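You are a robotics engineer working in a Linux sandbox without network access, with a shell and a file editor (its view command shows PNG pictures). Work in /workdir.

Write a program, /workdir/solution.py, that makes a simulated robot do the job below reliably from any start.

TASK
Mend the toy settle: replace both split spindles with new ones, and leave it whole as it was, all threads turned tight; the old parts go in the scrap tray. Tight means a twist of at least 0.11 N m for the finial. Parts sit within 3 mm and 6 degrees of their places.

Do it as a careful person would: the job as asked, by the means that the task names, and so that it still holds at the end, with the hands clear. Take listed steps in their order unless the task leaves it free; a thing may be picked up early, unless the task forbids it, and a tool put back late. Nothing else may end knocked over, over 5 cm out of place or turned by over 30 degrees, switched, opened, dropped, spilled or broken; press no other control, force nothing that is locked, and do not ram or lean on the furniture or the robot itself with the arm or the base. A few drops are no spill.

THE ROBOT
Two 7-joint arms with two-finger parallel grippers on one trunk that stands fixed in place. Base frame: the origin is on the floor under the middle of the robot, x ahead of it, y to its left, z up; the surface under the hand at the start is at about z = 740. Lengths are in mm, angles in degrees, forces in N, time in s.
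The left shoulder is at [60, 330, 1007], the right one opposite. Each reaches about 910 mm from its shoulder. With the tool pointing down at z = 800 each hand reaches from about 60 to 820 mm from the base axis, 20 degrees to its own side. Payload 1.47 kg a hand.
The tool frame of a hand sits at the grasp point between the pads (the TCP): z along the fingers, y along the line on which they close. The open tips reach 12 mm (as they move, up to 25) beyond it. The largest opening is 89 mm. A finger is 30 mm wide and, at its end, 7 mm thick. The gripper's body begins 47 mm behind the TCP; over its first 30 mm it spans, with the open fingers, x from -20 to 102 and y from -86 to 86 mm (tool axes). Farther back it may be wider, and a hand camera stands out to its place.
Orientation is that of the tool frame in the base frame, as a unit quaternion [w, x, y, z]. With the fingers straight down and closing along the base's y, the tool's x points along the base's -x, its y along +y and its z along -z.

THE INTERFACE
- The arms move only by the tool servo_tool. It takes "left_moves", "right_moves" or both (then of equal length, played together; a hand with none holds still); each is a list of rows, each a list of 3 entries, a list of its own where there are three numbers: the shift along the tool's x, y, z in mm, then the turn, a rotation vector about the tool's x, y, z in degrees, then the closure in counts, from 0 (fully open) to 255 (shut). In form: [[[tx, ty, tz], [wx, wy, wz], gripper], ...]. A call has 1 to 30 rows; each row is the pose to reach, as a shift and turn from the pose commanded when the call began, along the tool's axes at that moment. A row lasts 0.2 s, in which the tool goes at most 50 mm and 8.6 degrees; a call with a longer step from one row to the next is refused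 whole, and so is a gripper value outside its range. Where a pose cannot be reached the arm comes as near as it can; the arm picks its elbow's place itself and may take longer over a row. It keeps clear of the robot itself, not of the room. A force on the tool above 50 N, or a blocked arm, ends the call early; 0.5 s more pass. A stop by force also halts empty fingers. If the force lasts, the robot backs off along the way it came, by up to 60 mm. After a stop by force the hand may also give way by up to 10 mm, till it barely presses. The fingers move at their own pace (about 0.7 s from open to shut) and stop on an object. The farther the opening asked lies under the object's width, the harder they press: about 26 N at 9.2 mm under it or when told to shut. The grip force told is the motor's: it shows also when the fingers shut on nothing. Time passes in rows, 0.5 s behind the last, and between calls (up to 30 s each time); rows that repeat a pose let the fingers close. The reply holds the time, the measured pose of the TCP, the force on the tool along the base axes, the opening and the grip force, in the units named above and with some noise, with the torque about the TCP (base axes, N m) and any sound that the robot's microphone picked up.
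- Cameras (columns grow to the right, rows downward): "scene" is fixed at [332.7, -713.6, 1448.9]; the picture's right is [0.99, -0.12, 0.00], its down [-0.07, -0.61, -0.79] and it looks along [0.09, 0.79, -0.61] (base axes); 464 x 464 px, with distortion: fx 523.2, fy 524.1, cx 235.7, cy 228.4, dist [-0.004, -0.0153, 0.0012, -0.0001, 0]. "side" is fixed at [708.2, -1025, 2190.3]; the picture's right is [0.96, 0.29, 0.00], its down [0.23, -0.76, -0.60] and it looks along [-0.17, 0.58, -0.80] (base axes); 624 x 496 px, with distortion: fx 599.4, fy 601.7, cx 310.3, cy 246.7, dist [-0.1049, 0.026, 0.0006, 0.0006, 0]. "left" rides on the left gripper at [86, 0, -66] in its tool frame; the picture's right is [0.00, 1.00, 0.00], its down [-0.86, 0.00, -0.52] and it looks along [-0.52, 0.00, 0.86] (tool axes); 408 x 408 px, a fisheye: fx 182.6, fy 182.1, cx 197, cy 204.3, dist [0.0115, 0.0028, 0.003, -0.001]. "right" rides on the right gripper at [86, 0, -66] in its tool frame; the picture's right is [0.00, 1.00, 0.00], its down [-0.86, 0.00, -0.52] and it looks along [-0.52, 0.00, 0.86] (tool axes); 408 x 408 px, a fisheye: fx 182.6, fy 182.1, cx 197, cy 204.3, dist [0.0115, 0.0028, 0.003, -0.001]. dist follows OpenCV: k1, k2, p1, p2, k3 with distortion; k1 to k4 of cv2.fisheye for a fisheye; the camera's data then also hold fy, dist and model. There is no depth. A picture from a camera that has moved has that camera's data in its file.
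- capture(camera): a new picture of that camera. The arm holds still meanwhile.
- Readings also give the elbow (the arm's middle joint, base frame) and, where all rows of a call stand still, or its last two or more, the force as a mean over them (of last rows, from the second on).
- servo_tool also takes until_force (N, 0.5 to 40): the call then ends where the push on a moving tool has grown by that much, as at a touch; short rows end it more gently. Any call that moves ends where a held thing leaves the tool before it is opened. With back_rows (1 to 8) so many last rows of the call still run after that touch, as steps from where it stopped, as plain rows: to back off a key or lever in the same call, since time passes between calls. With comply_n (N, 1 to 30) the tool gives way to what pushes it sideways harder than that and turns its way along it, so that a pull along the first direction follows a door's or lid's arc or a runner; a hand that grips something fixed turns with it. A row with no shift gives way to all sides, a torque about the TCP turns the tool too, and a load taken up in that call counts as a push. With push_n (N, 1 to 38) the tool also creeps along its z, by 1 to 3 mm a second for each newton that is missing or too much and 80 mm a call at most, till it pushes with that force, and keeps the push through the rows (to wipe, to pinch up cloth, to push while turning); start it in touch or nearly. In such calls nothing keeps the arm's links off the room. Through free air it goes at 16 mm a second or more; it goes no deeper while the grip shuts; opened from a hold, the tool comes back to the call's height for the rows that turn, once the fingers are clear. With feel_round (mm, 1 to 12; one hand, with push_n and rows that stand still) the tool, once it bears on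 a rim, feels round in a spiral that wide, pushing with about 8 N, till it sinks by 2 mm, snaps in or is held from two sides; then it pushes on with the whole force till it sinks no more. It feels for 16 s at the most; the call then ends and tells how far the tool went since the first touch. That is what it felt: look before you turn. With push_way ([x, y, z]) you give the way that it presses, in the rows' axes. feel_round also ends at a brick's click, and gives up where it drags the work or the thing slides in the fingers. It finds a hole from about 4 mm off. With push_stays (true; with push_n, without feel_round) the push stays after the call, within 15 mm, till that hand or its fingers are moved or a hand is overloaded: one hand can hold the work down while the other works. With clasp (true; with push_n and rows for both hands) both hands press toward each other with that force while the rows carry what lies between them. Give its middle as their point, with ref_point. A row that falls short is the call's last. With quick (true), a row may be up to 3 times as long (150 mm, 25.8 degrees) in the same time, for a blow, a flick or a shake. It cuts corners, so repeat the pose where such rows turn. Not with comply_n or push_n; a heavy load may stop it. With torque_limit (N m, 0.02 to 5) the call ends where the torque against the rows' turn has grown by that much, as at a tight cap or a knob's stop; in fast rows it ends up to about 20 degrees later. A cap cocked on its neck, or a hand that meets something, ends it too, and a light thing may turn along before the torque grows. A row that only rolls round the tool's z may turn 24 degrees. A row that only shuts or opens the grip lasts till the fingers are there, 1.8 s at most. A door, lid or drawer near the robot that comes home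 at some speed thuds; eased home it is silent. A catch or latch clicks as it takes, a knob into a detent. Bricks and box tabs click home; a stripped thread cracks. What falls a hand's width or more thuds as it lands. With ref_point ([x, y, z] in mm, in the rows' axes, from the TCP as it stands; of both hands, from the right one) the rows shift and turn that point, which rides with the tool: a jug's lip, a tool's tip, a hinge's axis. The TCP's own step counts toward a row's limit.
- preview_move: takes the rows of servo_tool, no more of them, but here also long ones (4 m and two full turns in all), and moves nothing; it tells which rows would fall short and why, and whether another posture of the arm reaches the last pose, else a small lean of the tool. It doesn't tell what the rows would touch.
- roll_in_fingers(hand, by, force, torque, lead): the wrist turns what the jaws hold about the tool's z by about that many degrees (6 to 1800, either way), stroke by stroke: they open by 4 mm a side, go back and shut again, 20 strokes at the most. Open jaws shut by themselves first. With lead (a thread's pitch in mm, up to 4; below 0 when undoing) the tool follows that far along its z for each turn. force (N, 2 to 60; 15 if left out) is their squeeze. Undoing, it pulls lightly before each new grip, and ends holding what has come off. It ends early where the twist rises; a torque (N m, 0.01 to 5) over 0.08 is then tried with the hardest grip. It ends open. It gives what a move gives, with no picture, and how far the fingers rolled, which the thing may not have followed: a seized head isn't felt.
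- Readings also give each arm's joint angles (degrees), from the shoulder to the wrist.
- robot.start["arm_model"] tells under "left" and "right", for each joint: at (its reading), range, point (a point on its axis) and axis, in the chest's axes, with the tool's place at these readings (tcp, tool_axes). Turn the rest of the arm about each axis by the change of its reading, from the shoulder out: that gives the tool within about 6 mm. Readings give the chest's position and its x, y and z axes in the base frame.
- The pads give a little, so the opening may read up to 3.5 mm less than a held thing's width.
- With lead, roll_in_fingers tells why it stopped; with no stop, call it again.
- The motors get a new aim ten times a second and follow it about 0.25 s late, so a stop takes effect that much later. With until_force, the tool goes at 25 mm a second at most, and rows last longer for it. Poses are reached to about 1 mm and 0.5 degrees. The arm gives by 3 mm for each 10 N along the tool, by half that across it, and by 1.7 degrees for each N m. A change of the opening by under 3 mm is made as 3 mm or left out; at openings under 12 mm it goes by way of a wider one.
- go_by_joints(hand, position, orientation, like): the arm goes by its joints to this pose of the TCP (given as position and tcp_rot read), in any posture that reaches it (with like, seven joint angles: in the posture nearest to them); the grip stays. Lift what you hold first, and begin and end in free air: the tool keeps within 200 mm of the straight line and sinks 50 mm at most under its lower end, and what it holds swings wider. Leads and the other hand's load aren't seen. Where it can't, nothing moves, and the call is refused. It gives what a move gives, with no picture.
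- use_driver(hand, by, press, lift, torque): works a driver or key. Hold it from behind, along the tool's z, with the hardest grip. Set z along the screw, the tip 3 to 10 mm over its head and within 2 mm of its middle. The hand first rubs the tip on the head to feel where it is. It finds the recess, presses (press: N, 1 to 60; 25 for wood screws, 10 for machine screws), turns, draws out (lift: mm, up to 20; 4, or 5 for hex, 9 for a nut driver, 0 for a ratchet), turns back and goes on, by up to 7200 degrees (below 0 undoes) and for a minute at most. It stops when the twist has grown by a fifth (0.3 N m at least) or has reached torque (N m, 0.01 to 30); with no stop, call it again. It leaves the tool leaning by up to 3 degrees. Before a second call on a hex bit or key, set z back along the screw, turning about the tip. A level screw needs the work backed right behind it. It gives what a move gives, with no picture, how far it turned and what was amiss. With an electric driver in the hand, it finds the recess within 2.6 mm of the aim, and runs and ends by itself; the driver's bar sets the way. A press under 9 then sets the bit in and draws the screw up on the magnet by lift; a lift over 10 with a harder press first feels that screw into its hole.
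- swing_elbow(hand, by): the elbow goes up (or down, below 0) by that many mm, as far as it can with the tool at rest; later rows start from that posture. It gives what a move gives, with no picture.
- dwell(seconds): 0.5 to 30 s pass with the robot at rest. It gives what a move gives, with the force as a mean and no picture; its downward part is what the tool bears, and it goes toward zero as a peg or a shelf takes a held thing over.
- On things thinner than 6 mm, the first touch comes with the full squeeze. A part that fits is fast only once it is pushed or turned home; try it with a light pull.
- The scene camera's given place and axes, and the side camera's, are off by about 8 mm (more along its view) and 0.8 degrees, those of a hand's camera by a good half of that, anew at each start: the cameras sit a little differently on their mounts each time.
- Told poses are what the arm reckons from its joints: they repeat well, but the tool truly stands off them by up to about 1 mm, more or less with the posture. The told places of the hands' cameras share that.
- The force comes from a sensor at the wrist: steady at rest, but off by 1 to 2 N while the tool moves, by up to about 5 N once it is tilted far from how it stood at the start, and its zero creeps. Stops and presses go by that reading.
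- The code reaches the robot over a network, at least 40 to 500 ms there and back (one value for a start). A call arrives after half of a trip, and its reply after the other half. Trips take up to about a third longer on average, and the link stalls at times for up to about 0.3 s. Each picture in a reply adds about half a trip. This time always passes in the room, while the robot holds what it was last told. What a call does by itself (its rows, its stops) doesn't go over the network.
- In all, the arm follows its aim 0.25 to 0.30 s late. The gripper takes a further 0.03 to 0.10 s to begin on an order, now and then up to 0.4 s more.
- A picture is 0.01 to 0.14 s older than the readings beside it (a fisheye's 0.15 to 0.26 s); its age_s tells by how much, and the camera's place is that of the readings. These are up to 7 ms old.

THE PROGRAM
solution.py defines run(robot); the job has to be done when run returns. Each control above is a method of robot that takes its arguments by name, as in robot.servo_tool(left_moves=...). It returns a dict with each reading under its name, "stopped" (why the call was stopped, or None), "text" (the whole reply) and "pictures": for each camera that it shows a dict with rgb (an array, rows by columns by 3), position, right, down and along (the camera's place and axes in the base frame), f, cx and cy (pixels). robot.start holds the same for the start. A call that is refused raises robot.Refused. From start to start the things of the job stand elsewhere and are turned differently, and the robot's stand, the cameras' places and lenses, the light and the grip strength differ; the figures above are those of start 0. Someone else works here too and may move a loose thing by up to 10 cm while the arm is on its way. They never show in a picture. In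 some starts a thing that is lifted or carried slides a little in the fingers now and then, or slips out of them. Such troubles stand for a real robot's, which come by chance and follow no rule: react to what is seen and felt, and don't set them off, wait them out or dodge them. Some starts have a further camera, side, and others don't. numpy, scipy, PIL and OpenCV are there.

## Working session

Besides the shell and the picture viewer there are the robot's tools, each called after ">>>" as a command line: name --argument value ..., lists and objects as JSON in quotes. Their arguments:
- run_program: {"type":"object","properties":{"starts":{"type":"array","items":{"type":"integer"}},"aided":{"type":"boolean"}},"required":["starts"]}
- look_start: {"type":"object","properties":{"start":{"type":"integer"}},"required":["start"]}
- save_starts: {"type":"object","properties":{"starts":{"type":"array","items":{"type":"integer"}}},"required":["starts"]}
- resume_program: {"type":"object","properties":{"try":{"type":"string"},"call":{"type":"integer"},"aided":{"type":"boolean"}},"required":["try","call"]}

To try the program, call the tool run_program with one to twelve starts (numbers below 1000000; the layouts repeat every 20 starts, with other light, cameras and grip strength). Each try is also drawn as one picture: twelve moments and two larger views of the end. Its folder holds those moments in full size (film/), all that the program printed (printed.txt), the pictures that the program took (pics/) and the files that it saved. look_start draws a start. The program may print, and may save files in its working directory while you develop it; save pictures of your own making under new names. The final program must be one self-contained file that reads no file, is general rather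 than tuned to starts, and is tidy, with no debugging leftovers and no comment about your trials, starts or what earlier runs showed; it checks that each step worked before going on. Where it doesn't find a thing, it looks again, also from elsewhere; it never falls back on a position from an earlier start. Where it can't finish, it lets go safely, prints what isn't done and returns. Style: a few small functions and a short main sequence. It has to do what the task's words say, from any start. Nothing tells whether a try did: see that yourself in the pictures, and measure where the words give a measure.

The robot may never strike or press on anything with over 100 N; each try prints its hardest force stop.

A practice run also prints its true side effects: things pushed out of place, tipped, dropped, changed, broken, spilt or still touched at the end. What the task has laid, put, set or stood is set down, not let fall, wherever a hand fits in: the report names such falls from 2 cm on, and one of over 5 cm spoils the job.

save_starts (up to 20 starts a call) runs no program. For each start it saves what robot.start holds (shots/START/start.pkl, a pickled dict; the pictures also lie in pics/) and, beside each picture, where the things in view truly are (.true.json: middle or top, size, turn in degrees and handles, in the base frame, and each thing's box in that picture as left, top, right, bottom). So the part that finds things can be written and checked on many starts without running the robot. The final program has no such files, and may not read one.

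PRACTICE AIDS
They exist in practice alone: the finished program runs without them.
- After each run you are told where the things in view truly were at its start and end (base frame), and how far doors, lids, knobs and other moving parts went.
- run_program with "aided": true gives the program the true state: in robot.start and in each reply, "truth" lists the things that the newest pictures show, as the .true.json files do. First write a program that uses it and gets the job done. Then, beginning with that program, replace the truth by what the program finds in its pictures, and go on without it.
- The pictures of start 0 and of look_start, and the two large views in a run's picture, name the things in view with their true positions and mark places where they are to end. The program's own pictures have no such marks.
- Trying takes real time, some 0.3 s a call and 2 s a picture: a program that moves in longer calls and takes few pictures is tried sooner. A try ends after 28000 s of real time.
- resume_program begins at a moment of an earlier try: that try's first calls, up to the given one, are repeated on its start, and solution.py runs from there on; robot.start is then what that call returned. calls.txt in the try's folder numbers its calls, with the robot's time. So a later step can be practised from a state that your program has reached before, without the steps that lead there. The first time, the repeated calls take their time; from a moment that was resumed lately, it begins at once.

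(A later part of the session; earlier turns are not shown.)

```bash
cd /workdir/dev; cat motion.py
```

```text
import itertools

import cv2
import numpy as np
from scipy.ndimage import gaussian_filter1d
from scipy.optimize import least_squares
from scipy.spatial.transform import Rotation

DOWN = np.diag([-1.0, 1.0, -1.0])
UP = np.array([0.0, 0.0, 1.0])
NO = (0, 0, 0)
SHUT = 255
CARRY = 1055.0


class Trouble(Exception):
    """A step did not work out; astray is the part that has to be looked for, if any."""

    def __init__(self, message, astray=None):
        super().__init__(message)
        self.astray = astray


def vec(*a):
    return np.array(a, float)


def first(items):
    return items[0]


def unit(a):
    return a / (np.linalg.norm(a, axis=-1, keepdims=True) + 1e-12)


def turn(rotvec):
    """Rotation matrix of a rotation vector in degrees."""
    return Rotation.from_rotvec(np.radians(rotvec)).as_matrix()


def turn_of(matrix):
    return np.degrees(Rotation.from_matrix(matrix).as_rotvec())


def heading(matrix):
    return np.degrees(np.arctan2(matrix[1, 0], matrix[0, 0]))


def wrap(angle, period=360.0):
    return (angle + period / 2) % period - period / 2


def compose(outer, inner):
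    """Poses are (place, axes)."""
    return outer[0] + outer[1] @ inner[0], outer[1] @ inner[1]


def inverse(pose):
    return -pose[1].T @ pose[0], pose[1].T


def told_frame(picture):
    axes = np.array([picture["right"], picture["down"], picture["along"]], float).T
    return vec(*picture["position"]), Rotation.from_matrix(axes).as_matrix()


def attitude(yaw, pitch=0.0):
    """Fingers down; at yaw 0 the camera is on the robot's side; pitch leans the fingers away from it."""
    return turn([0, 0, yaw]) @ turn([0, -pitch, 0]) @ DOWN


def lean_and_yaw(matrix):
    axis = np.cross(-UP, matrix[:, 2])
    size = np.linalg.norm(axis)
    lean = axis / (size + 1e-12) * np.degrees(np.arctan2(size, -matrix[2, 2]))
    return lean, heading(turn(-lean) @ matrix @ DOWN)


class Hand:
    """One arm: its readings, its commanded pose and its moves in the base frame."""

    def __init__(self, robot, side):
        self.robot, self.side = robot, side
        self.sign = 1 if side == "left" else -1
        self.model, self.chest = robot.start["arm_model"][side], vec(*robot.start["chest position"])
        self.shoulder = self.chest + self.model["point"][0]
        self.reply = robot.start
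        self.aim = self.pose()
        self.closure, self.load, self.width, self.held = 0, None, 0.0, None
        self.mount = np.zeros(6)
        self.camera = compose(inverse(self.aim), told_frame(robot.start["pictures"][side]))

    def read(self, name):
        return self.reply[f"{self.side}_{name}"]

    def pose(self):
        w, x, y, z = self.read("tcp_rot")
        return vec(*self.read("position")), Rotation.from_quat([x, y, z, w]).as_matrix()

    def yaw(self):
        """The tool's yaw, counted through the wrist's whole range."""
        j = self.read("joint angles")
        rough = j[6] + 180 - j[0] - j[2] * np.cos(np.radians(j[1])) + j[4] * np.cos(np.radians(j[5]))
        return self.sign * rough + wrap(lean_and_yaw(self.aim[1])[1] - self.sign * rough)

    def bearing(self, point):
        return np.degrees(np.arctan2(point[1] - self.shoulder[1], point[0] - self.shoulder[0]))

    def pose_at(self, angles):
        model, pose = self.model, (self.chest, np.eye(3))
        for point, axis, change in zip(model["point"], model["axis"], angles - vec(*model["at"])):
            spin = turn(vec(*axis) * change)
            pose = compose(pose, (point - spin @ point, spin))
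        return compose(pose, (model["tcp"], np.transpose(model["tool_axes"])))

    def posture(self, place, axes):
        """The joint angles for a pose with the elbow up, or None if it is out of reach."""
        def miss(angles):
            now, now_axes = self.pose_at(angles)
            return np.r_[now - place, 5 * turn_of(now_axes.T @ axes), 0.01 * angles[2]]

        shoulder = -self.sign * self.bearing(place)
        wrist = wrap(self.sign * lean_and_yaw(axes)[1] - 180 + shoulder)
        low, high = np.transpose(self.model["range"]) + vec(5, -5)[:, None]
        guess = np.clip((shoulder, 0, 0, 100, 0, 80, wrist), low + 1, high - 1)
        found = least_squares(miss, guess, bounds=(low, high), max_nfev=40)
        return found.x if found.cost < 0.5 else None

    def servo(self, rows, **options):
        """Plays rows of (shift, turn[, closure]); returns why it stopped, or None."""
        rows = [[[float(v) for v in r[0]], [float(v) for v in r[1]], int(r[2] if len(r) > 2 else self.closure)]
                for r in rows]
        self.reply = self.robot.servo_tool(**{f"{self.side}_moves": rows}, **options)
        self.closure = rows[-1][2]
        place, axes = self.aim
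        place, axes = place + axes @ rows[-1][0], axes @ turn(rows[-1][1])
        now, now_axes = self.pose()
        miss = turn_of(axes.T @ now_axes)
        if self.reply["stopped"] or "push_n" in options or np.linalg.norm(now - place) > 3 or np.linalg.norm(miss) > 2:
            self.aim = now, now_axes
        else:
            self.aim = (place + now) / 2, axes @ turn(miss / 2)
        self.check_load()
        return self.reply["stopped"]

    def hold(self, part, pose):
        """Notes that the fingers have this part, which is at this pose now."""
        self.load, self.width, self.held = part, self.read("gripper_width"), compose(inverse(self.pose()), pose)

    def check_load(self):
        if self.load and self.read("gripper_width") < 0.65 * self.width:
            part, self.load = self.load, None
            raise Trouble(f"the {part.name} slipped out of the {self.side} hand", part)

    def roll(self, angle):
        count = min(int(np.ceil(abs(angle) / (12 if self.load else 23.5))), 30)
        return self.servo([((0, 0, 0), (0, 0, angle * i / count)) for i in range(1, count + 1)])

    def rows_to(self, place, axes, step):
        start, start_axes = self.aim
        shift, change = start_axes.T @ (place - start), turn_of(start_axes.T @ axes)
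        count = int(np.ceil(max(np.linalg.norm(shift) / step, np.linalg.norm(change) / 8, 1)))
        shares = np.linspace(0, 1, min(count, 30) + 1)[1:]
        if self.load and step > 10:
            shares = (1 - np.cos(np.linspace(0, np.pi, min(3 * count, 30) + 1)[1:])) / 2
        return [(shift * share, change * share) for share in shares]

    def go(self, place, axes=None, step=45, within=3.0):
        """Goes straight to a pose, rolling the way that the wrist's range allows, and checks the arrival."""
        place = vec(*place)
        axes = self.aim[1] if axes is None else axes
        bearing = self.bearing(place)
        spin = bearing + self.sign * (self.sign * (lean_and_yaw(axes)[1] - bearing) % 360) - self.yaw()
        stopped = None
        if abs(spin) > 25 and self.aim[1][2, 2] < -0.2:
            stopped = self.roll(-spin)
            self.raise_elbow()
        for _ in range(4):
            stopped = stopped or self.servo(self.rows_to(place, axes, step))
            if stopped:
                raise Trouble(f"the {self.side} hand was stopped on its way: {stopped}")
            now, now_axes = self.pose()
            miss, skew = np.linalg.norm(now - place), np.linalg.norm(turn_of(now_axes.T @ axes))
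            if miss < within and skew < within * 0.7:
                return
        raise Trouble(f"the {self.side} hand did not reach {np.round(place)}")

    def shift(self, by, **options):
        self.go(self.aim[0] + by, **options)

    def rise(self, level=CARRY):
        """Goes straight up; a leaning tool comes upright where the arm would fall short otherwise."""
        place = vec(*self.aim[0][:2], level)
        if level > self.aim[0][2] + 5 and self.servo(self.rows_to(place, self.aim[1], 30)):
            raise Trouble(f"the {self.side} hand was stopped on its way up: {self.reply['stopped']}")
        if self.height() < level - 20:
            self.go(place, attitude(self.yaw()), within=40)

    def travel(self, place, axes=None):
        """Goes up, across and down; an empty hand crosses high and by its joints, which sets its posture right."""
        place, axes = vec(*place), self.aim[1] if axes is None else axes
        far = np.linalg.norm((place - self.aim[0])[:2]) > 40 or np.linalg.norm(turn_of(axes.T @ self.aim[1])) > 25
        by_joints = far and not self.load
        level = max(CARRY if by_joints else min(self.aim[0][2], CARRY), place[2])
        self.rise(level)
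        if not (by_joints and self.unfold(vec(*place[:2], level), axes)) and level > place[2] + 5:
            self.go((*place[:2], level), axes, within=20)
        self.go(place, axes)
        self.raise_elbow()

    def unfold(self, place, axes):
        """Goes to a pose by the joints; False if it can't."""
        like = self.posture(place, axes)
        if like is None:
            return False
        x, y, z, w = Rotation.from_matrix(axes).as_quat().tolist()
        try:
            self.reply = self.robot.go_by_joints(hand=self.side, position=place.tolist(), orientation=[w, x, y, z],
                                                 like=like.tolist())
        except self.robot.Refused:
            return False
        self.aim = self.pose()
        return not self.reply["stopped"]

    def holding(self, place, axes):
        """The tool's pose that puts the held part at this pose."""
        return compose((place, axes), inverse(self.held))

    def raise_elbow(self):
        """Keeps the elbow from straying out to the side, where the room may end."""
        wrist = self.aim[0] - 250 * self.aim[1][:, 2]
        if abs(unit(np.cross(UP, wrist - self.shoulder)) @ (self.read("elbow") - self.shoulder)) > 80:
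            self.reply = self.robot.swing_elbow(hand=self.side, by=150)

    def ease(self, place, axes=None):
        """Goes slowly to a pose where nothing should be in the way."""
        axes = self.aim[1] if axes is None else axes
        if self.servo(self.rows_to(place, axes, 5), until_force=5):
            raise Trouble(f"the {self.side} hand was stopped: {self.reply['stopped']}")
        if np.linalg.norm(self.pose()[0] - place) > 1.3:
            self.go(place, axes)

    def touch(self, by, force=3.0, step=2.0):
        """Moves by this much at most; True if it met something."""
        return bool(self.servo(self.rows_to(self.aim[0] + by, self.aim[1], step), until_force=force))

    def press(self, force):
        self.servo([(NO, NO)] * 4, push_n=force)

    def height(self):
        return self.read("position")[2]

    def rest(self):
        """Stands still for a moment; returns the upward force on the tool."""
        self.reply = self.robot.dwell(seconds=0.5)
        self.check_load()
        return self.read("ft_force")[2]

    def look(self):
        self.rest()
        return View(self, self.robot.capture(camera=self.side)["pictures"][self.side])

    def open(self, width):
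        self.load = None
        self.servo([((0, 0, 0), (0, 0, 0), closure_for(width))])

    def shut(self):
        self.servo([((0, 0, 0), (0, 0, 0), SHUT)] * 2)
        return self.read("gripper_width")


def closure_for(width):
    return int(np.clip(round((88.9 - width) / 0.3486), 0, SHUT))
```

```bash
cd /workdir/dev; cat vision.py
```

```text
# ---------------------------------------------------------------- shapes

class Prism:
    """An upright block with rounded corners (front radius, back radius); top may be a function of y."""

    def __init__(self, paint, depth, length, radii, bottom, top, at=(0, 0, 0)):
        self.paint, self.at, self.bottom = paint, vec(*at), bottom
        ring = []
        for quarter, (sx, sy) in enumerate(((1, 1), (-1, 1), (-1, -1), (1, -1))):
            radius = radii[sx > 0]
            for angle in np.radians(quarter * 90 + np.linspace(0, 90, 7)):
                ring.append((sx * (depth / 2 - radius) + radius * np.cos(angle),
                             sy * (length / 2 - radius) + radius * np.sin(angle)))
        ring = np.array(ring + ring[:1])
        run = np.r_[0, np.cumsum(np.linalg.norm(np.diff(ring, axis=0), axis=1))]
        marks = np.arange(1, run[-1] - 1, 2.0)

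        def rim(s):
            x, y = np.interp(s, run, ring[:, 0]), np.interp(s, run, ring[:, 1])
            return np.c_[x, y, top(y) if callable(top) else np.full(len(s), top)]

        self.rim, self.along = rim(marks), unit(rim(marks + 0.3) - rim(marks - 0.3))

    def outline(self, eye):
        """Silhouette points and their outward normals, as seen from an eye."""
        side = unit(np.cross(self.along, UP))
        top, foot = np.cross(side, self.along), self.rim * (1, 1, 0) + self.bottom * UP
        side_shows, top_shows = (np.sum(normal * (eye - self.rim), axis=1) > 0 for normal in (side, top))
        upper, lower = side_shows != top_shows, side_shows != (eye[2] < self.bottom)
        edges = [(self.rim[upper], self.along[upper], (side + top)[upper]),
                 (foot[lower], self.along[lower] * (1, 1, 0), (side - UP)[lower])]
        for i in np.flatnonzero(side_shows != np.roll(side_shows, 1)):
            corner = foot[i] + (foot[i - 1] - foot[i]) / 2 + np.arange(2, self.rim[i, 2] - self.bottom - 1, 2)[:, None] * UP
            edges.append((corner, 0 * corner + UP, 0 * corner + side[i] + side[i - 1]))
        points, along, outward = (np.vstack(column) for column in zip(*edges))
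        normals = unit(np.cross(along, eye - points))
        return points, normals * np.sign(np.sum(normals * outward, axis=1, keepdims=True))


class Seat(Prism):
    """The seat from its front edge to x = depth; seen aslant, its other lower edges run together with the legs."""

    def __init__(self, depth):
        super().__init__("green", 110, 250, (20, 6), 68, SEAT_TOP)
        self.depth = depth

    def outline(self, eye):
        points, normals = super().outline(eye)
        keep = (points[:, 2] > self.bottom + 10) | (points[:, 0] < -45) | (np.abs(normals[:, 2]) < 0.27)
        keep &= points[:, 0] < self.depth
        return points[keep], normals[keep]


class Lathe:
    """A turned part, from its profile of (height, radius)."""

    def __init__(self, paint, profile, at=(0, 0, 0)):
        self.paint, self.at = paint, vec(*at)
        self.profile = np.array(profile, float)
        run = np.r_[0, np.cumsum(np.linalg.norm(np.diff(self.profile, axis=0), axis=1))]
        marks = np.arange(0, run[-1], 0.02)
        z, r = (gaussian_filter1d(np.interp(marks, run, self.profile[:, i]), 15) for i in (0, 1))
        self.z, self.r, self.slope = z, r, unit(np.c_[np.gradient(z), -np.gradient(r)])

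    def outline(self, eye):
        away, towards = np.hypot(eye[0], eye[1]) + 1e-6, np.arctan2(eye[1], eye[0])
        cosine = (self.slope[:, 0] * self.r - self.slope[:, 1] * (eye[2] - self.z)) / (self.slope[:, 0] * away + 1e-9)
        keep = np.flatnonzero(np.abs(cosine) < 1)
        if len(keep) == 0:
            return np.zeros((0, 3)), np.zeros((0, 3))
        side = np.arccos(cosine[keep])
        run = np.r_[0, np.cumsum(np.hypot(np.diff(self.z[keep]), np.diff(side) * self.r[keep][1:]))]
        picks = np.unique(run.astype(int), return_index=True)[1]
        keep, angle = np.tile(keep[picks], 2), np.r_[towards + side[picks], towards - side[picks]]
        radial = np.c_[np.cos(angle), np.sin(angle), 0 * angle]
        points = radial * self.r[keep, None] + UP * self.z[keep, None]
        normals = radial * self.slope[keep, :1] + UP * self.slope[keep, 1:]
        ray = points[:, None] + unit(eye - points)[:, None] * np.linspace(-90, 90, 121)[:, None]
        body = np.interp(ray[..., 2], self.profile[:, 0], self.profile[:, 1], left=0, right=0)
        clear = np.all(np.hypot(ray[..., 0], ray[..., 1]) > body - 0.3, axis=1)
        return points[clear], normals[clear]


class Hole:
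    """The mouth of a hole in a green face that looks up (1) or down (-1)."""

    def __init__(self, radius, at, facing=1):
        angle = np.linspace(0, 2 * np.pi, 24, endpoint=False)
        self.paint, self.at, self.axis = "bare", vec(*at), facing * UP
        self.rim = radius * np.c_[np.cos(angle), np.sin(angle), 0 * angle]

    def outline(self, eye):
        rim = self.rim if unit(eye) @ self.axis > 0.4 else self.rim[:0]
        return rim, unit(np.cross(np.cross(self.axis, rim), eye - rim))


def rail_top(y):
    return 26 + 7 * (1 + np.cos(np.pi * np.clip(y / 95, -1, 1)))


TABLE = 740.0
SEAT_TOP, RAIL_FOOT, FINIAL_FOOT, STUD_TOP = 88.0, 168.0, 194.0, 203.0
BACK, POST, HOLES = 36.0, 108.0, (-72.0, -36.0, 0.0, 36.0, 72.0)
TENON, SPINDLE_LENGTH = 15.0, 109.0
SEAT, SEAT_FRONT = [Seat(60)], [Seat(-5)]
SETTLE = SEAT + [Prism("green", 24, 250, (0.1, 0.1), 0, rail_top, at=(BACK, 0, RAIL_FOOT))]
LOOSE_RAIL = ([Prism("green", 24, 250, (0.1, 0.1), 0, rail_top)] + [Hole(4.5, (0, y, 26)) for y in (-POST, POST)]
              + [Hole(4.5, (0, y, 0), -1) for y in (-POST, *HOLES, POST)])
SEAT_BODY = np.vstack([np.mgrid[-56:56:8j, -126:126:20j, 68:89:2j].reshape(3, -1).T,
                       np.mgrid[-48:50:8j, -120:120:20j, 0:1].reshape(3, -1).T])
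BLOCK = [Prism("wood", 55.2, 109.2, (3, 3), 0.5, 25.6)]
TRAY = [Prism("red", 159.4, 99.4, (7, 7), 0, 30)]
KNOB = [Lathe("bare", [(0, 0), (0.01, 11.2), (3, 11.2), (6, 7.5), (9, 7.5), (13, 12.5), (24, 12.5), (31.99, 3), (32, 0)])]
PEG = [(0, 0), (0.01, 1.5), (5, 4), (TENON, 4)]
TURNING = [(15.01, 7.2), (17, 7.2), (21, 5), (24.5, 7.3), (28, 5.5), (40, 6.9), (48, 7.4), (54.5, 7.45)]


def spindle_shape(paint):
    def mirrored(profile):
        return [(SPINDLE_LENGTH - z, r) for z, r in profile[::-1]]
    return [Lathe("tan", PEG), Lathe(paint, TURNING + mirrored(TURNING)[1:]), Lathe("tan", mirrored(PEG))]


# ---------------------------------------------------------------- pictures

class View:
    """One picture of a hand's camera, with its colours told relative to the table's."""

    def __init__(self, hand, picture):
        self.hand, self.picture = hand, picture
        self.tool = hand.pose()[0], told_frame(picture)[1] @ hand.camera[1].T
        rgb = picture["rgb"].astype(np.float32)
        self.rgb = rgb / table_colour(rgb)
        smooth = cv2.GaussianBlur(self.rgb, (0, 0), 0.7) + 0.02
        red, blue = np.log(smooth[..., 0] / smooth[..., 1]), np.log(smooth[..., 2] / smooth[..., 1])
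        light = smooth.mean(axis=2)
        broad = cv2.morphologyEx(light, cv2.MORPH_OPEN, cv2.getStructuringElement(cv2.MORPH_ELLIPSE, (27, 27)))
        self.paints = {name: mask.astype(np.float32) for name, mask in {
            "green": (red < -0.2) & (blue < -0.04) & (blue > 1.3 * red) & (light > 0.12),
            "red": (red > 0.55) & (blue > -0.3) & (light > 0.1),
            "wood": (red > 0.11) & (red < 0.5) & (blue < -0.2) & (blue > -0.7) & (light > 0.3),
            "tan": (red > 0.11) & (red < 0.45) & (blue < -0.12) & (light > 0.15),
            "brown": (red > 0.2) & (red < 0.45) & (blue < -0.12) & (light > 0.15) & (light < 0.62),
            "cream": (red > -0.1) & (red < 0.11) & (blue > -0.3) & (light > 0.45) & (light > 1.15 * broad)}.items()}
        self.paints["bare"] = 1 - self.paints["green"]

    def frame(self):
        return compose(compose(self.tool, self.hand.camera), (self.hand.mount[:3], turn(self.hand.mount[3:])))

    def pixels(self, points):
        p, (eye, axes) = self.picture, self.frame()
        x, y, z = np.moveaxis((points - eye) @ axes, -1, 0)
        radius = np.hypot(x, y) + 1e-9
        angle = np.arctan2(radius, z)
        scale = angle * np.polyval([*p["dist"][3::-1], 1], angle ** 2) / radius
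        scale = np.where(angle < np.radians(62), scale, 1e6)
        return (p["cx"] + p["f"] * x * scale).astype(np.float32), (p["cy"] + p["fy"] * y * scale).astype(np.float32)

    def sample(self, image, points):
        """The image's values at a 2-d array of points in the room; NaN outside the picture."""
        return cv2.remap(image, *self.pixels(points), cv2.INTER_LINEAR, borderValue=(np.nan,) * 3)

    def blank(self, paint, points):
        """Leaves out what a convex body, given by these points, covers of a paint."""
        pixels = np.hstack(self.pixels(points[:, None]))
        pixels = pixels[np.abs(pixels).max(axis=1) < 1000].astype(np.int32)
        if len(pixels):
            cv2.fillConvexPoly(self.paints[paint], cv2.convexHull(pixels), np.nan)

    def edges(self, paint, points, normals, reach):
        """For each silhouette point: how many pixels outward the paint's edge lies, and how clear it is."""
        steps = np.arange(-reach - 3, reach + 3.1, 0.5)
        pixel = np.linalg.norm(points - self.frame()[0], axis=1) / self.picture["f"]
        lines = points[:, None] + (normals * pixel[:, None])[:, None] * steps[:, None]
        rgb, painted = self.sample(self.rgb, lines), self.sample(self.paints[paint], lines)
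        seen = ~np.isnan(painted).any(axis=1)
        rgb, painted = gaussian_filter1d(np.nan_to_num(rgb), 1.2, axis=1), np.nan_to_num(painted)
        slope = rgb[:, 7:-5] - rgb[:, 5:-7]
        level = slope.mean(axis=2)
        strength = np.sqrt(level ** 2 + 6 * np.sum((slope - level[..., None]) ** 2, axis=2))
        fitting = painted[:, 2:-10] * (1 - np.minimum(painted[:, 10:-2], painted[:, 12:])) * seen[:, None]
        peak = np.zeros_like(strength)
        peak[:, 1:-1] = (strength[:, 1:-1] >= strength[:, :-2]) & (strength[:, 1:-1] > strength[:, 2:])
        score = peak * fitting * np.sqrt(np.minimum(strength / 0.12, 1)) * (1 - 0.3 * np.abs(steps[6:-6]) / reach)
        rows, best = np.arange(len(points)), np.clip(score.argmax(axis=1), 1, score.shape[1] - 2)
        before, at, after = (strength[rows, best + i] for i in (-1, 0, 1))
        offset = steps[6:-6][best] + 0.25 * np.clip((before - after) / (before - 2 * at + after - 1e-9), -1, 1)
        return offset, score[rows, best] > 0.36, seen


def table_colour(rgb):
    """The commonest bright and nearly grey colour in the upper part of a hand's picture."""
    pixels = cv2.blur(rgb, (3, 3))[:280:3, ::3].reshape(-1, 3) + 1
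    tint = np.log(pixels[:, [0, 2]] / pixels[:, 1:2])
    chosen = (pixels[:, 1] > 70) & (pixels.max(axis=1) < 252) & (np.abs(tint - (0.05, -0.13)).max(axis=1) < 0.2)
    if chosen.sum() < 100:
        return vec(200, 190, 165).astype(np.float32)
    for width in (0.1, 0.05):
        chosen &= np.abs(tint - np.median(tint[chosen], axis=0)).max(axis=1) < width
    light = np.percentile(pixels[chosen, 1], 70)
    red, blue = np.exp(np.median(tint[chosen], axis=0))
    return (light * vec(red, 1, blue)).astype(np.float32)


def equations(view, shape, pose, reach):
    """Edge offsets in pixels, and how a move of the body or of the camera would change the silhouette."""
    (place, axes), (eye, camera) = pose, view.frame()
    rows, count = [], 0
    for part in shape:
        points, normals = part.outline(axes.T @ (eye - place) - part.at)
        if len(points) == 0:
            continue
        points = points + part.at
        room, outward = place + points @ axes.T, normals @ axes.T
        offset, found, seen = view.edges(part.paint, room, outward, reach)
        gain = view.picture["f"] / np.linalg.norm(room - eye, axis=1, keepdims=True)
        ray, across = (room - eye) @ camera, outward @ camera
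        rows.append(np.c_[offset, gain * normals, gain * np.radians(np.cross(points, normals)),
                          -gain * across, gain * np.radians(np.cross(across, ray))][found])
        count += seen.sum()
    return (np.vstack(rows) if rows else np.zeros((0, 13))), count


def fit(shape, pose, views, slack, reaches=(7, 5, 3, 2, 2), calibrate=False):
    """Lays a shape's silhouette on the pictures' edges.

    slack is the expected error of the pose: shifts and turns along the body's axes, 0 for what is known.
    Returns the pose and the share of the silhouette that the pictures bear out.
    """
    moved = np.zeros(6)
    hand = views[0].hand
    spread = np.r_[slack, vec(4, 4, 7, 0.5, 0.5, 0.5) * calibrate] + 1e-6
    for reach in reaches:
        found = [equations(view, shape, pose, reach) for view in views]
        rows = np.vstack([f[0] for f in found])
        if len(rows) < 8:
            return pose, 0.0
        offset, slopes, left = rows[:, 0], rows[:, 1:] * spread, rows[:, 0]
        prior = np.r_[moved, hand.mount * calibrate] / spread
        for scale in reach * vec(1, 0.6, 0.4, 0.25, 0.2):
            weighted = slopes.T / (1 + (left / scale) ** 2) ** 2
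            change = np.linalg.solve(weighted @ slopes + np.eye(12), weighted @ offset - prior)
            left = offset - slopes @ change
        change *= spread
        moved += change[:6]
        hand.mount = hand.mount + change[6:]
        pose = pose[0] + pose[1] @ change[:3], pose[1] @ turn(change[3:6])
    borne = np.abs(left) < 0.8
    directions = (unit(rows[borne, 1:4]) @ pose[1].T)[:, :2]
    if np.linalg.eigvalsh(directions.T @ directions)[0] < 3:
        return pose, 0.0
    return pose, borne.sum() / sum(f[1] for f in found)


def plan(views, paint, level):
    """Where a paint shows on a level grid of points: one layer for each picture."""
    if paint in views[0].paints:
        return np.nan_to_num(np.dstack([view.sample(view.paints[paint], level) for view in views]))
    return narrow_marks(views, level)[..., ["pale", "ruddy"].index(paint), None]


def narrow_marks(views, level):
    """Where all pictures together show narrow marks on the table that are lighter, or redder, than it."""
    layers = []
    for view in views:
        logs = np.log(view.rgb + 0.02)
        layer = np.dstack([logs.mean(axis=2), logs[..., 0] - logs[..., 2]])
        layer[cv2.dilate(np.maximum(view.paints["green"], layer[..., 0] < -1.3), np.ones((3, 3))) > 0] = np.nan
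        layers.append(np.ma.masked_invalid(view.sample(layer, level)))
    layers = np.ma.array(layers)
    merged = np.ma.median(layers, axis=0).filled(0).astype(np.float32)
    ground = cv2.medianBlur(cv2.resize(merged, None, fx=1 / 3, fy=1 / 3, interpolation=cv2.INTER_AREA), 5)
    ground = cv2.resize(ground, merged.shape[1::-1])
    ground[..., 0] = cv2.blur(merged[..., 0], (9, 9))
    on_table = (layers.count(axis=0)[..., 0] > 1) & (ground[..., 0] > -0.9) & (np.abs(ground[..., 1] - 0.05) < 0.22)
    return np.clip((merged - ground) / (0.1, 0.12), 0, 1) * on_table[..., None]


def candidates(views, patches, height, around, span, yaws, count=4):
    """Poses on the table where these patches show at this height, with scores; of several pictures, two have to agree.

    A patch is a rectangle of one paint: (paint, width, length, place along the thing).
    """
    cell = 2.5
    half = int(max(np.hypot(width, length) / 2 + abs(along) + 15 for _, width, length, along in patches) / cell)
    grid = np.arange(-span - half * cell, span + half * cell, cell)
    x, y = np.meshgrid(around[0] + grid, around[1] + grid, indexing="ij")
    plans = {paint: plan(views, paint, np.dstack([x, y, 0 * x + TABLE + height])) for paint in set(map(first, patches))}
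    u, v = np.mgrid[-half:half + 1, -half:half + 1] * cell
    scores = []
    for yaw in yaws:
        local, score = (np.dstack([u, v, 0 * u]) @ turn([0, 0, yaw]))[..., :2], 1
        for paint, width, length, along in patches:
            beyond = np.max(np.abs(local - (0, along)) - (width / 2, length / 2), axis=2)
            inside, ring = beyond < -1, (beyond > 3) & (beyond < 15)
            match = cv2.filter2D(plans[paint], -1, inside / inside.sum() - 0.7 * ring / ring.sum(),
                                 borderType=cv2.BORDER_CONSTANT)
            score *= np.maximum(np.atleast_3d(match), 0) ** (1 / len(patches))
        scores.append(np.sort(score, axis=2)[..., -2:][..., 0])
    best, which = np.max(scores, axis=0), np.argmax(scores, axis=0)
    found = []
    for _ in range(count):
        i = np.unravel_index(best.argmax(), best.shape)
        if best[i] < 0.3:
            break
        found.append((best[i], (vec(x[i], y[i], TABLE), turn([0, 0, yaws[which[i]]]))))
        best[np.hypot(x - x[i], y - y[i]) < 25] = 0
    return found


# ---------------------------------------------------------------- loose parts

class Part:
    """A loose part of the settle, with its origin at its foot.

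    rests are the ways in which it may lie, lengthwise along y: (height of its middle, turn); patches are what shows
    of it from above; holds are places along it for the fingers, the best first.
    """

    def __init__(self, name, shape, size, axis, rests, patches, opening, holds=(0,)):
        self.name, self.shape, self.size, self.axis = name, shape, vec(*size), vec(*axis)
        self.width, self.middle = size[0], size[2] / 2 * UP
        self.rests = [(level * UP - turn(rotvec) @ self.middle, turn(rotvec)) for level, rotvec in rests]
        self.patches, self.height, self.opening, self.holds = patches, rests[0][0], opening, holds

    def sightings(self, views, around, level=0.0, span=340):
        """The poses in which the pictures show such a part, the likeliest first."""
        found = []
        for score, (place, axes) in candidates(views, self.patches, level + self.height, around, span, np.arange(-90, 90, 6), 8):
            fits = []
            for rest, leaning in itertools.product(self.rests, (0, 1)):
                slack = (np.abs(rest[1].T) @ [(6, 10 * leaning), (6, 10 * leaning), (8 * leaning, 10)]).T.ravel()
                pose, share = fit(self.shape, compose((place + level * UP, axes), rest), views, slack, (4, 3, 2, 2))
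                fits.append((score + share * (1 - 0.2 * leaning), pose))
            found.append(max(fits, key=first))
        poses = []
        for merit, pose in sorted(found, key=first, reverse=True):
            if merit > 0.95 and not any(self.overlap(pose, other) for other in poses):
                poses.append(pose)
        return poses

    def overlap(self, pose, other):
        apart, turned = compose(inverse(self.lying(pose)), self.lying(other))
        return abs(apart[0]) < 8 and abs(apart[1]) < 70 and abs(turned[1, 1]) > 0.98

    def lying(self, pose):
        """A frame at the part's middle, with y along it and z upward."""
        along = pose[1] @ self.axis
        across = unit(np.cross(along, UP))
        return pose[0] + pose[1] @ self.middle, np.c_[across, along, np.cross(across, along)]

    def ways(self, pose):
        """Ways to get at the lying part: how awkward each is (0: a square grip), the tool's pose, opening and drag.

        With a drag the fingers don't grip: their shut tips press on the part and draw it away by that much.
        """
        lying = self.lying(pose)
        level, breadth = lying[0][2] - TABLE, np.linalg.norm(lying[1][:, 0] @ pose[1] * self.size)
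        tall, opening = level > 0.7 * breadth, min(self.opening, breadth + 18)
        rolls = (0, -12, 12, -24, 24) if tall else (0, -12, 12)
        for yaw, along, pitch, roll in itertools.product((90, 270), self.holds, (0, 12, -20, -40), rolls):
            axes = turn([0, roll, 0]) @ attitude(yaw, pitch)
            tips = along * attitude(yaw)[:, 0] + ((opening / 2 + 7) * np.sin(np.radians(abs(roll))) - 6.5) * UP
            awkward = abs(pitch) / 15 + abs(roll) / 4 + (along != self.holds[0]) * (2 + (along / 45) ** 2)
            yield awkward, compose(lying, (tips - axes @ (15 * np.sign(pitch), 0, 24.5), axes)), opening, np.zeros(3)
        for yaw, along, pitch, share in itertools.product((0, 180), (0, 20), (-42, 20), () if tall else (0, 1)):
            axes = attitude(yaw, pitch)
            away = -np.sign(axes[0, 2])
            tips = vec(away * max(7, share * 0.4 * breadth), along, level)
            tool = tips - axes @ (15 * np.sign(pitch), 0, 24.5), axes
            yield 7 + share + along / 10, compose(lying, tool), 0, 45 * away * lying[1][:, 0]


def spindle(name, paint, patches, holds):
    return Part(name, spindle_shape(paint), (14.7, 14.7, SPINDLE_LENGTH), UP, [(7.4, (-90, 0, 0))], patches, 26, holds)


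OLD_SPINDLE = spindle("split spindle", "tan", [("brown", 14, 76, 0), ("tan", 9, 15, -46), ("tan", 9, 15, 46)],
                      (0, 20, -20, 36, -36))
NEW_SPINDLE = spindle("new spindle", "cream", [("pale", 9, 60, 0), ("ruddy", 9, 14, -47), ("ruddy", 9, 14, 47)],
                      (20, 0, -20, 36, -36))
RAIL = Part("rail", LOOSE_RAIL, (24, 250, 40), (0, 1, 0),
            [(20, NO), (12, (0, 90, 0)), (12, (0, -90, 0)), (20, (0, 180, 0))], [("green", 30, 250, 0)], 56,
            (30, 0, -30, 70, -70, 105, -105, 122, -122))
FINIAL = Part("finial", KNOB, (25, 25, 32), (0, 1, 0), [(16, NO)], [("cream", 24, 24, 0)], 45)


def gripper_points(opening):
    """Points that fill the gripper and the wrist, in the tool's frame; the first 512 are the fingertips."""
    boxes = ((-15, 15, opening / 2 + 7, -15, 24), (-18, 18, opening / 2 + 20, -47, -15),
             (-20, 20, 54 + 0.36 * opening, -77, -47), (-54, 38, 52, -170, -75), (38, 108, 16, -98, -55),
             (-42, 42, 42, -290, -170))
    return np.vstack([np.mgrid[x0:x1:8j, -y:y:8j, z0:z1:8j].reshape(3, -1).T for x0, x1, y, z0, z1 in boxes])
```

```bash
cd /workdir/dev; sed -n 1,420p task.py
```

```text
# ---------------------------------------------------------------- finding things

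FLAT = (30, 30, 0, 0, 0, 10)
WIDE = (14, 10, 7, 5, 3, 2, 2)


class Thing:
    """Something that stands on the table, followed from picture to picture."""

    def __init__(self, name, shape, height, size, least, place, yaw=0.0, span=300, part=None):
        self.name, self.shape, self.height, self.size, self.least = name, shape, height, size, least
        self.pose, self.span, self.part = (vec(place[0], place[1], TABLE), turn([0, 0, yaw])), span, part

    def at(self, x, y, z):
        return self.pose[0] + self.pose[1] @ (x, y, z)

    def local(self, points):
        return (points - self.pose[0]) @ self.pose[1]

    def yaw(self):
        return heading(self.pose[1])

    def seen_in(self, view):
        yaws = self.yaw() + np.arange(-80, 81, 10)
        patch = (self.shape[0].paint, *self.size, 0)
        guesses = [pose for _, pose in candidates([view], [patch], self.height, self.pose[0], self.span, yaws)]
        slack = FLAT if view.hand.mount.any() else (30, 30, 10, 0, 0, 10)
        pose, share = max((fit(self.shape, guess, [view], slack) for guess in [self.pose] + guesses), key=lambda r: r[1])
        if share >= self.least:
            self.pose, self.span = (vec(*pose[0][:2], TABLE), pose[1]), 160
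        return share >= self.least

    def confirm(self, view, shape=None):
        """Makes sure from close by that the thing is still where it was seen."""
        pose, share = fit(shape or self.shape, self.pose, [view], FLAT)
        shift, spin = compose(inverse(self.pose), pose)
        if share < 0.8 * self.least or np.linalg.norm(shift) > 5 or abs(heading(spin)) > 2.5:
            raise Trouble(f"the {self.name} has moved")
        return pose


def find(hand, thing):
    """Looks for a thing from where the hand is, then from other places."""
    place = hand.aim[0]
    for shift in (None, (0, 0, 50), (-60, 70, 100), (-60, -70, 100), (50, 0, 100)):
        if shift:
            hand.travel((*(place + shift)[:2], max(place[2], CARRY) + shift[2]))
        view = hand.look()
        if thing.seen_in(view):
            return view
    raise Trouble(f"the {thing.name} is not to be found", thing.part)


def hover(hand, thing, spot, yaw, pitch=0.0):
    """Brings the hand over a spot of a thing, turned by yaw against it, and follows the thing if it has been moved."""
    for _ in range(4):
        place = thing.at(*spot)
        hand.travel(place, attitude(thing.yaw() + yaw, pitch))
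        view = find(hand, thing)
        if np.linalg.norm(thing.at(*spot) - place) < 12:
            if np.linalg.norm(hand.aim[0] - place) > 12:
                hand.travel(thing.at(*spot))
            return view
    raise Trouble(f"the {thing.name} does not stay in one place")


def calibrate(hand, settle):
    """Finds how the hand's camera sits on its mount, from four views all round the settle."""
    hand.mount, views = np.zeros(6), []
    place = settle.at(BACK - 20, 20 * hand.sign, 280)
    for quarter in range(4):
        (hand.go if quarter else hand.travel)(place, attitude(hand.bearing(place) + hand.sign * (45 + 90 * quarter)))
        views.append(hand.look())
    for _ in range(2):
        settle.pose, _ = fit(SETTLE, settle.pose, views, FLAT, WIDE, calibrate=True)
    singles = [fit(SETTLE, settle.pose, [view], FLAT) for view in views]
    if not all(share > 0.35 and np.linalg.norm(pose[0] - settle.pose[0]) < 1.2 for pose, share in singles):
        hand.mount = np.zeros(6)
        find(hand, settle)
        raise Trouble(f"the {hand.side} camera's pictures of the settle do not agree")


def spindles(view, settle):
    """What stands in each hole of the back: "split" (brown), "sound" (cream) or None (the green seat shows)."""
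    points = np.array([[settle.at(BACK - 3, y + aside, z) for z in range(104, 112) for aside in (-2, 0, 2)] for y in HOLES])
    colour = view.sample(view.rgb, points)
    tints = np.log(np.median(colour[..., 0] / (colour[..., 1] + 1e-3), axis=1))
    return {y: "split" if red > 0.13 else "sound" if red > -0.2 else None for y, red in zip(HOLES, tints)}


# ---------------------------------------------------------------- handling

STROKE, PITCH, THREAD, TIGHT, HOLD = 282.0, 1.0, 1900.0, 0.15, 29.0


def grip(hand, part, pose, thinner=3, thicker=3):
    """Shuts on a part that is at this pose."""
    if not -thinner < hand.shut() - part.width < thicker:
        hand.open(hand.read("gripper_width") + 14)
        raise Trouble(f"the fingers did not close on the {part.name}")
    hand.hold(part, pose)


def set_down(hand, place, axes=None):
    """Lowers what the hand holds till it bears on something, with the TCP near this place, and lets go."""
    hand.travel(place + 25 * UP, axes)
    if not hand.touch(-45 * UP):
        raise Trouble("nothing was felt to set the part on")
    hand.open(hand.load.opening)


def draw_out(hand, place, axes, drag):
    """Presses the shut fingertips on a part at this pose, and draws it along the table."""
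    hand.travel(vec(*place[:2], TABLE + 260) + drag, axes)
    hand.ease(place + drag + 7 * UP)
    hand.ease(place + 7 * UP)
    if hand.touch(-15 * UP, step=1):
        hand.servo(hand.rows_to(hand.aim[0] + drag, axes, 3), push_n=4, push_way=(-UP @ axes).tolist())
    hand.shift(20 * UP + drag / 2)


def screw(hand, angle, **options):
    """Shuts on a finial and turns it, following its thread; positive is clockwise."""
    angles = np.linspace(0, angle, int(np.ceil(abs(angle) / 23.5)) + 1)
    stopped = hand.servo([((0, 0, PITCH * a / 360), (0, 0, a), SHUT) for a in angles], **options)
    if abs(hand.read("gripper_width") - 25) > 3:
        raise Trouble("the finial is not in the fingers")
    return stopped


def swing(hand, angle):
    """Opens and rolls to a new hold; returns the upward force that the free hand reads."""
    angles = np.linspace(0, angle, int(np.ceil(abs(angle) / 23.5)) + 1)
    hand.load = None
    hand.servo([(NO, (0, 0, a), closure_for(38)) for a in angles])
    return hand.read("ft_force")[2]


def on_thread(hand, free):
    """Pulls lightly at the finial in the fingers."""
    hand.shift(3.5 * UP)
    held = hand.rest() < free - 1.4
    if held:
        hand.shift(-3.5 * UP)
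    return held


def feel_in(hand, place, aside, depth):
    """Touches down beside a hole or stud to learn its level, then at it and in rings round it till the part sinks."""
    hand.ease(place + aside + 15 * UP)
    if not hand.touch(-25 * UP, step=1):
        raise Trouble("nothing was felt under the part")
    top = hand.height()
    rings = [(0, 0)] + [(1.8, a) for a in range(0, 360, 60)] + [(3.4, a) for a in range(0, 360, 30)]
    for radius, angle in rings:
        hand.go((*hand.aim[0][:2], top + 5))
        hand.go(vec(*place[:2], top + 5) + turn([0, 0, angle]) @ (radius, 0, 0))
        hand.touch(-(9 + 1.5 * depth) * UP, step=1)
        if hand.height() > top - depth:
            hand.press(7)
        if hand.height() < top - depth:
            return
        top = max(top, hand.height())
    raise Trouble("the part does not go into its place")


def tighten(hand, free):
    """Turns the finial in the fingers on in small steps till the wrist feels enough twist."""
    twists = [0.0]
    for _ in range(15):
        hand.servo([(NO, (0, 0, 4))] * 2)
        twists.append(hand.read("ft_torque")[2] - free)
        if min(twists[-2:]) >= TIGHT:
            return
    if np.mean(twists[-4:]) < TIGHT - 0.025:
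        raise Trouble("the finial does not get tight")


# ---------------------------------------------------------------- the job
# Places are given in the settle's own frame: x toward its back, y along it, z up from the table.

RAIL_WAY = (-145, -100, 22), (-140, -50, 50), (0, 0, 215), (BACK, 0, 215)
FREE_SPOT = (-150, 92)
LOOKOUTS = {"left": ((-60, 0, 90), (-130, 100, 270), (70, 190, 270), (60, 60, 270), (90, -40, 270)),
            "right": ((-110, -150, 90), (0, -150, 90), (90, -60, 90), (70, -250, 90))}


class Job:
    def __init__(self, robot):
        self.robot = robot
        self.hands = self.left, self.right = Hand(robot, "left"), Hand(robot, "right")
        self.settle = Thing("settle", SETTLE, SEAT_TOP, (110, 250), 0.25, (450, 0), span=350)
        self.tray = self.block = self.rail = None
        self.split, self.parked, self.pulled = [], set(), set()

    def survey(self):
        find(self.left, self.settle)
        self.stand_by(self.left)
        self.attempt(calibrate, self.right, self.settle)
        self.stand_by(self.right)
        self.tray = Thing("scrap tray", TRAY, 30, (160, 100), 0.62, self.right.aim[0] + (120, 100, 0))
        find(self.right, self.tray)
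        self.attempt(calibrate, self.left, self.settle)
        self.split = self.attempt(self.split_spindles)

    def take_apart(self):
        self.attempt(self.loosen_finials)
        for y in (-POST, POST):
            self.attempt(self.take_off_finial, y)
        self.attempt(self.take_off_rail)

    def scrap_spindles(self):
        for y, lane in zip(self.split, (-16, 16)):
            self.attempt(self.scrap_spindle, y, lane)
        self.attempt(self.stand_by, self.right)

    def fit_spindles(self):
        for y, along in zip(self.split, (25, -25)):
            self.attempt(self.fit_spindle, y, along)

    def put_together(self):
        self.attempt(self.put_on_rail)
        for y in (-POST, POST):
            self.attempt(self.put_on_finial, y)

    def finish(self):
        self.attempt(self.tighten_finials)
        self.attempt(self.check_spindles)

    # ------------------------------------------------------------ getting out of trouble

    def attempt(self, step, *arguments):
        """Does a step; where it goes wrong, draws back, fetches what has gone astray and takes the step up again."""
        failure = astray = None
        for _ in range(8):
            try:
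                if failure:
                    self.draw_back()
                if astray:
                    self.retrieve(astray)
                    astray = None
                return step(*arguments)
            except (Trouble, self.robot.Refused) as why:
                print(why)
                failure, astray = why, astray or getattr(why, "astray", None)
        raise failure

    def draw_back(self):
        for hand in self.hands:
            if hand.closure == SHUT and not hand.load:
                hand.open(hand.read("gripper_width") + 14)
        for hand in self.hands:
            hand.rise()

    def clear_hands(self):
        """Takes both hands out of the way; whatever they hold is set on the free table in front of the settle."""
        for hand in sorted(self.hands, key=lambda hand: bool(hand.load)):
            if hand.load:
                hand.travel(self.settle.at(*FREE_SPOT, 130), attitude(self.settle.yaw() + 180 - 90 * hand.sign))
                hand.touch(-125 * UP, step=5)
                hand.open(hand.load.opening)
                hand.shift(130 * UP)
            hand.open(60)
            self.stand_by(hand)

    def let_go(self):
        try:
            self.draw_back()
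            self.clear_hands()
        except (Trouble, self.robot.Refused) as why:
            print(f"The hands may not be clear: {why}.")

    def stand_by(self, hand):
        place = self.settle.pose[0] + ((56, 260, 320) if hand is self.left else (0, -400, 320))
        hand.travel(place, attitude(30 if hand is self.left else -180))

    def yaw_from(self, hand, x, y, turned):
        """The yaw against the settle at which the wrist, over this spot, stands so far into its range."""
        return hand.bearing(self.settle.at(x, y, 0)) + turned - self.settle.yaw()

    # ------------------------------------------------------------ looking

    def inspect(self):
        return spindles(hover(self.left, self.settle, (-15, 10, 280), self.yaw_from(self.left, -15, 10, 30)), self.settle)

    def split_spindles(self):
        split = [y for y, kind in self.inspect().items() if kind == "split"]
        if len(split) != 2:
            raise Trouble(f"{len(split)} split spindles were seen instead of two")
        return split

    def check_spindles(self):
        self.stand_by(self.right)
        if set(self.inspect().values()) != {"sound"}:
            raise Trouble("not all spindles are seen to be sound")

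    # ------------------------------------------------------------ finials

    def take_both_finials(self, lead):
        """A finial in each hand, so that either hand keeps the settle from turning along with the other.

        Returns the twist that each wrist reads while it is free.
        """
        settle, free = self.settle, []
        for hand in self.hands:
            hand.open(40)
            hover(hand, settle, (BACK, POST * hand.sign, 265), lead - 90 * hand.sign)
            hand.ease(settle.at(BACK, POST * hand.sign, FINIAL_FOOT + HOLD))
            settle.confirm(hand.look())
            free.append(hand.read("ft_torque")[2])
        for hand in self.hands:
            screw(hand, 0)
        return free

    def loosen_finials(self):
        self.take_both_finials(-20)
        for hand in self.hands:
            hand.servo([(NO, (0, 0, -angle)) for angle in range(5, 41, 5)])
        self.draw_back()
        self.stand_by(self.right)

    def tighten_finials(self):
        for hand, free in zip(self.hands, self.take_both_finials(25)):
            tighten(hand, free)
        self.draw_back()

    def take_off_finial(self, y):
        hand, settle, spot = self.left, self.settle, (-33, 92 * np.sign(y))
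        if not hand.load:
            hand.open(40)
            hover(hand, settle, (BACK, y, 265), self.yaw_from(hand, BACK, y, 39))
            hand.ease(settle.at(BACK, y, FINIAL_FOOT + HOLD))
            settle.confirm(hand.look())
            free = hand.rest()
            for count in range(12):
                screw(hand, -STROKE)
                if count >= 6 and not on_thread(hand, free):
                    break
                free = swing(hand, STROKE)
            else:
                raise Trouble("the finial does not come off")
            hand.hold(FINIAL, (hand.aim[0] - HOLD * UP, np.eye(3)))
            hand.ease(hand.aim[0] + 25 * UP)
        hover(hand, settle, (*spot, 260), max(0, self.yaw_from(hand, *spot, 20)))
        set_down(hand, settle.at(*spot, SEAT_TOP + HOLD))
        hand.shift(40 * UP)
        self.standing_finial(spot)
        self.parked.add(spot)

    def standing_finial(self, spot):
        """Where a finial stands on the seat, seen from just above it."""
        pose, share = fit(KNOB, (self.settle.at(*spot, SEAT_TOP), np.eye(3)), [self.left.look()], (8, 8, 0, 0, 0, 0), WIDE)
        if share < 0.5:
            raise Trouble("the finial does not stand in its place", FINIAL)
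        return pose

    def take_finial(self, spot):
        hand, settle = self.left, self.settle
        hand.open(FINIAL.opening)
        hover(hand, settle, (*spot, 265), max(0, self.yaw_from(hand, *spot, 20)))
        hand.ease(settle.at(*spot, 160))
        self.parked.discard(spot)
        pose = self.standing_finial(spot)
        hand.ease(pose[0] + HOLD * UP)
        grip(hand, FINIAL, pose)
        hand.shift(20 * UP)

    def put_on_finial(self, y):
        hand, settle = self.left, self.settle
        if not hand.load:
            self.take_finial((-33, 92 * np.sign(y)))
        hover(hand, settle, (BACK, y, 262), self.yaw_from(hand, BACK, y, 39 + STROKE))
        free = hand.rest()
        feel_in(hand, settle.at(BACK, y, STUD_TOP + HOLD), 4.5 * hand.aim[1][:, 1], 2.2)
        turned = 0.0
        for count in range(12):
            before = hand.yaw()
            stopped = screw(hand, STROKE, torque_limit=0.08)
            stroke = before - hand.yaw()
            turned += stroke
            if stopped and turned > THREAD:
                hand.open(40)
                return hand.go((*hand.aim[0][:2], 1010))
            if count == 0 and not on_thread(hand, free):
                raise Trouble("the finial does not take the thread")
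            swing(hand, -stroke)
        raise Trouble("the finial does not run down its thread")

    # ------------------------------------------------------------ the rail

    def take_off_rail(self):
        hand, settle = self.left, self.settle
        if settle.shape is SETTLE:
            hand.open(45)
            hover(hand, settle, (BACK, 0, 270), 90)
            hand.ease(settle.at(BACK, 0, RAIL_FOOT + 34), attitude(settle.yaw() + 90))
            settle.pose = settle.confirm(hand.look())
            grip(hand, RAIL, (settle.at(BACK, 0, RAIL_FOOT), settle.pose[1]))
            settle.shape = SEAT
            hand.ease(hand.aim[0] + 45 * UP)
        if hand.load:
            for spot in RAIL_WAY[-2:0:-1]:
                hand.go(*hand.holding(settle.at(*spot), settle.pose[1]))
            self.park_rail(hand)
        self.stand_by(hand)

    def park_rail(self, hand):
        settle = self.settle
        self.lay_down(hand)
        self.rail = Thing("rail", LOOSE_RAIL, 33, (24, 250), 0.6, settle.at(*RAIL_WAY[0]), settle.yaw(), 160, RAIL)
        hand.shift(110 * UP)
        find(hand, self.rail)

    def take_rail(self):
        hand, settle, rail = self.left, self.settle, self.rail
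        hand.open(45)
        settle.seen_in(hover(hand, rail, (0, 0, 265), 90))
        if np.any(np.abs(settle.local(rail.pose[0]) - RAIL_WAY[0]) > (12, 40, 30)):
```

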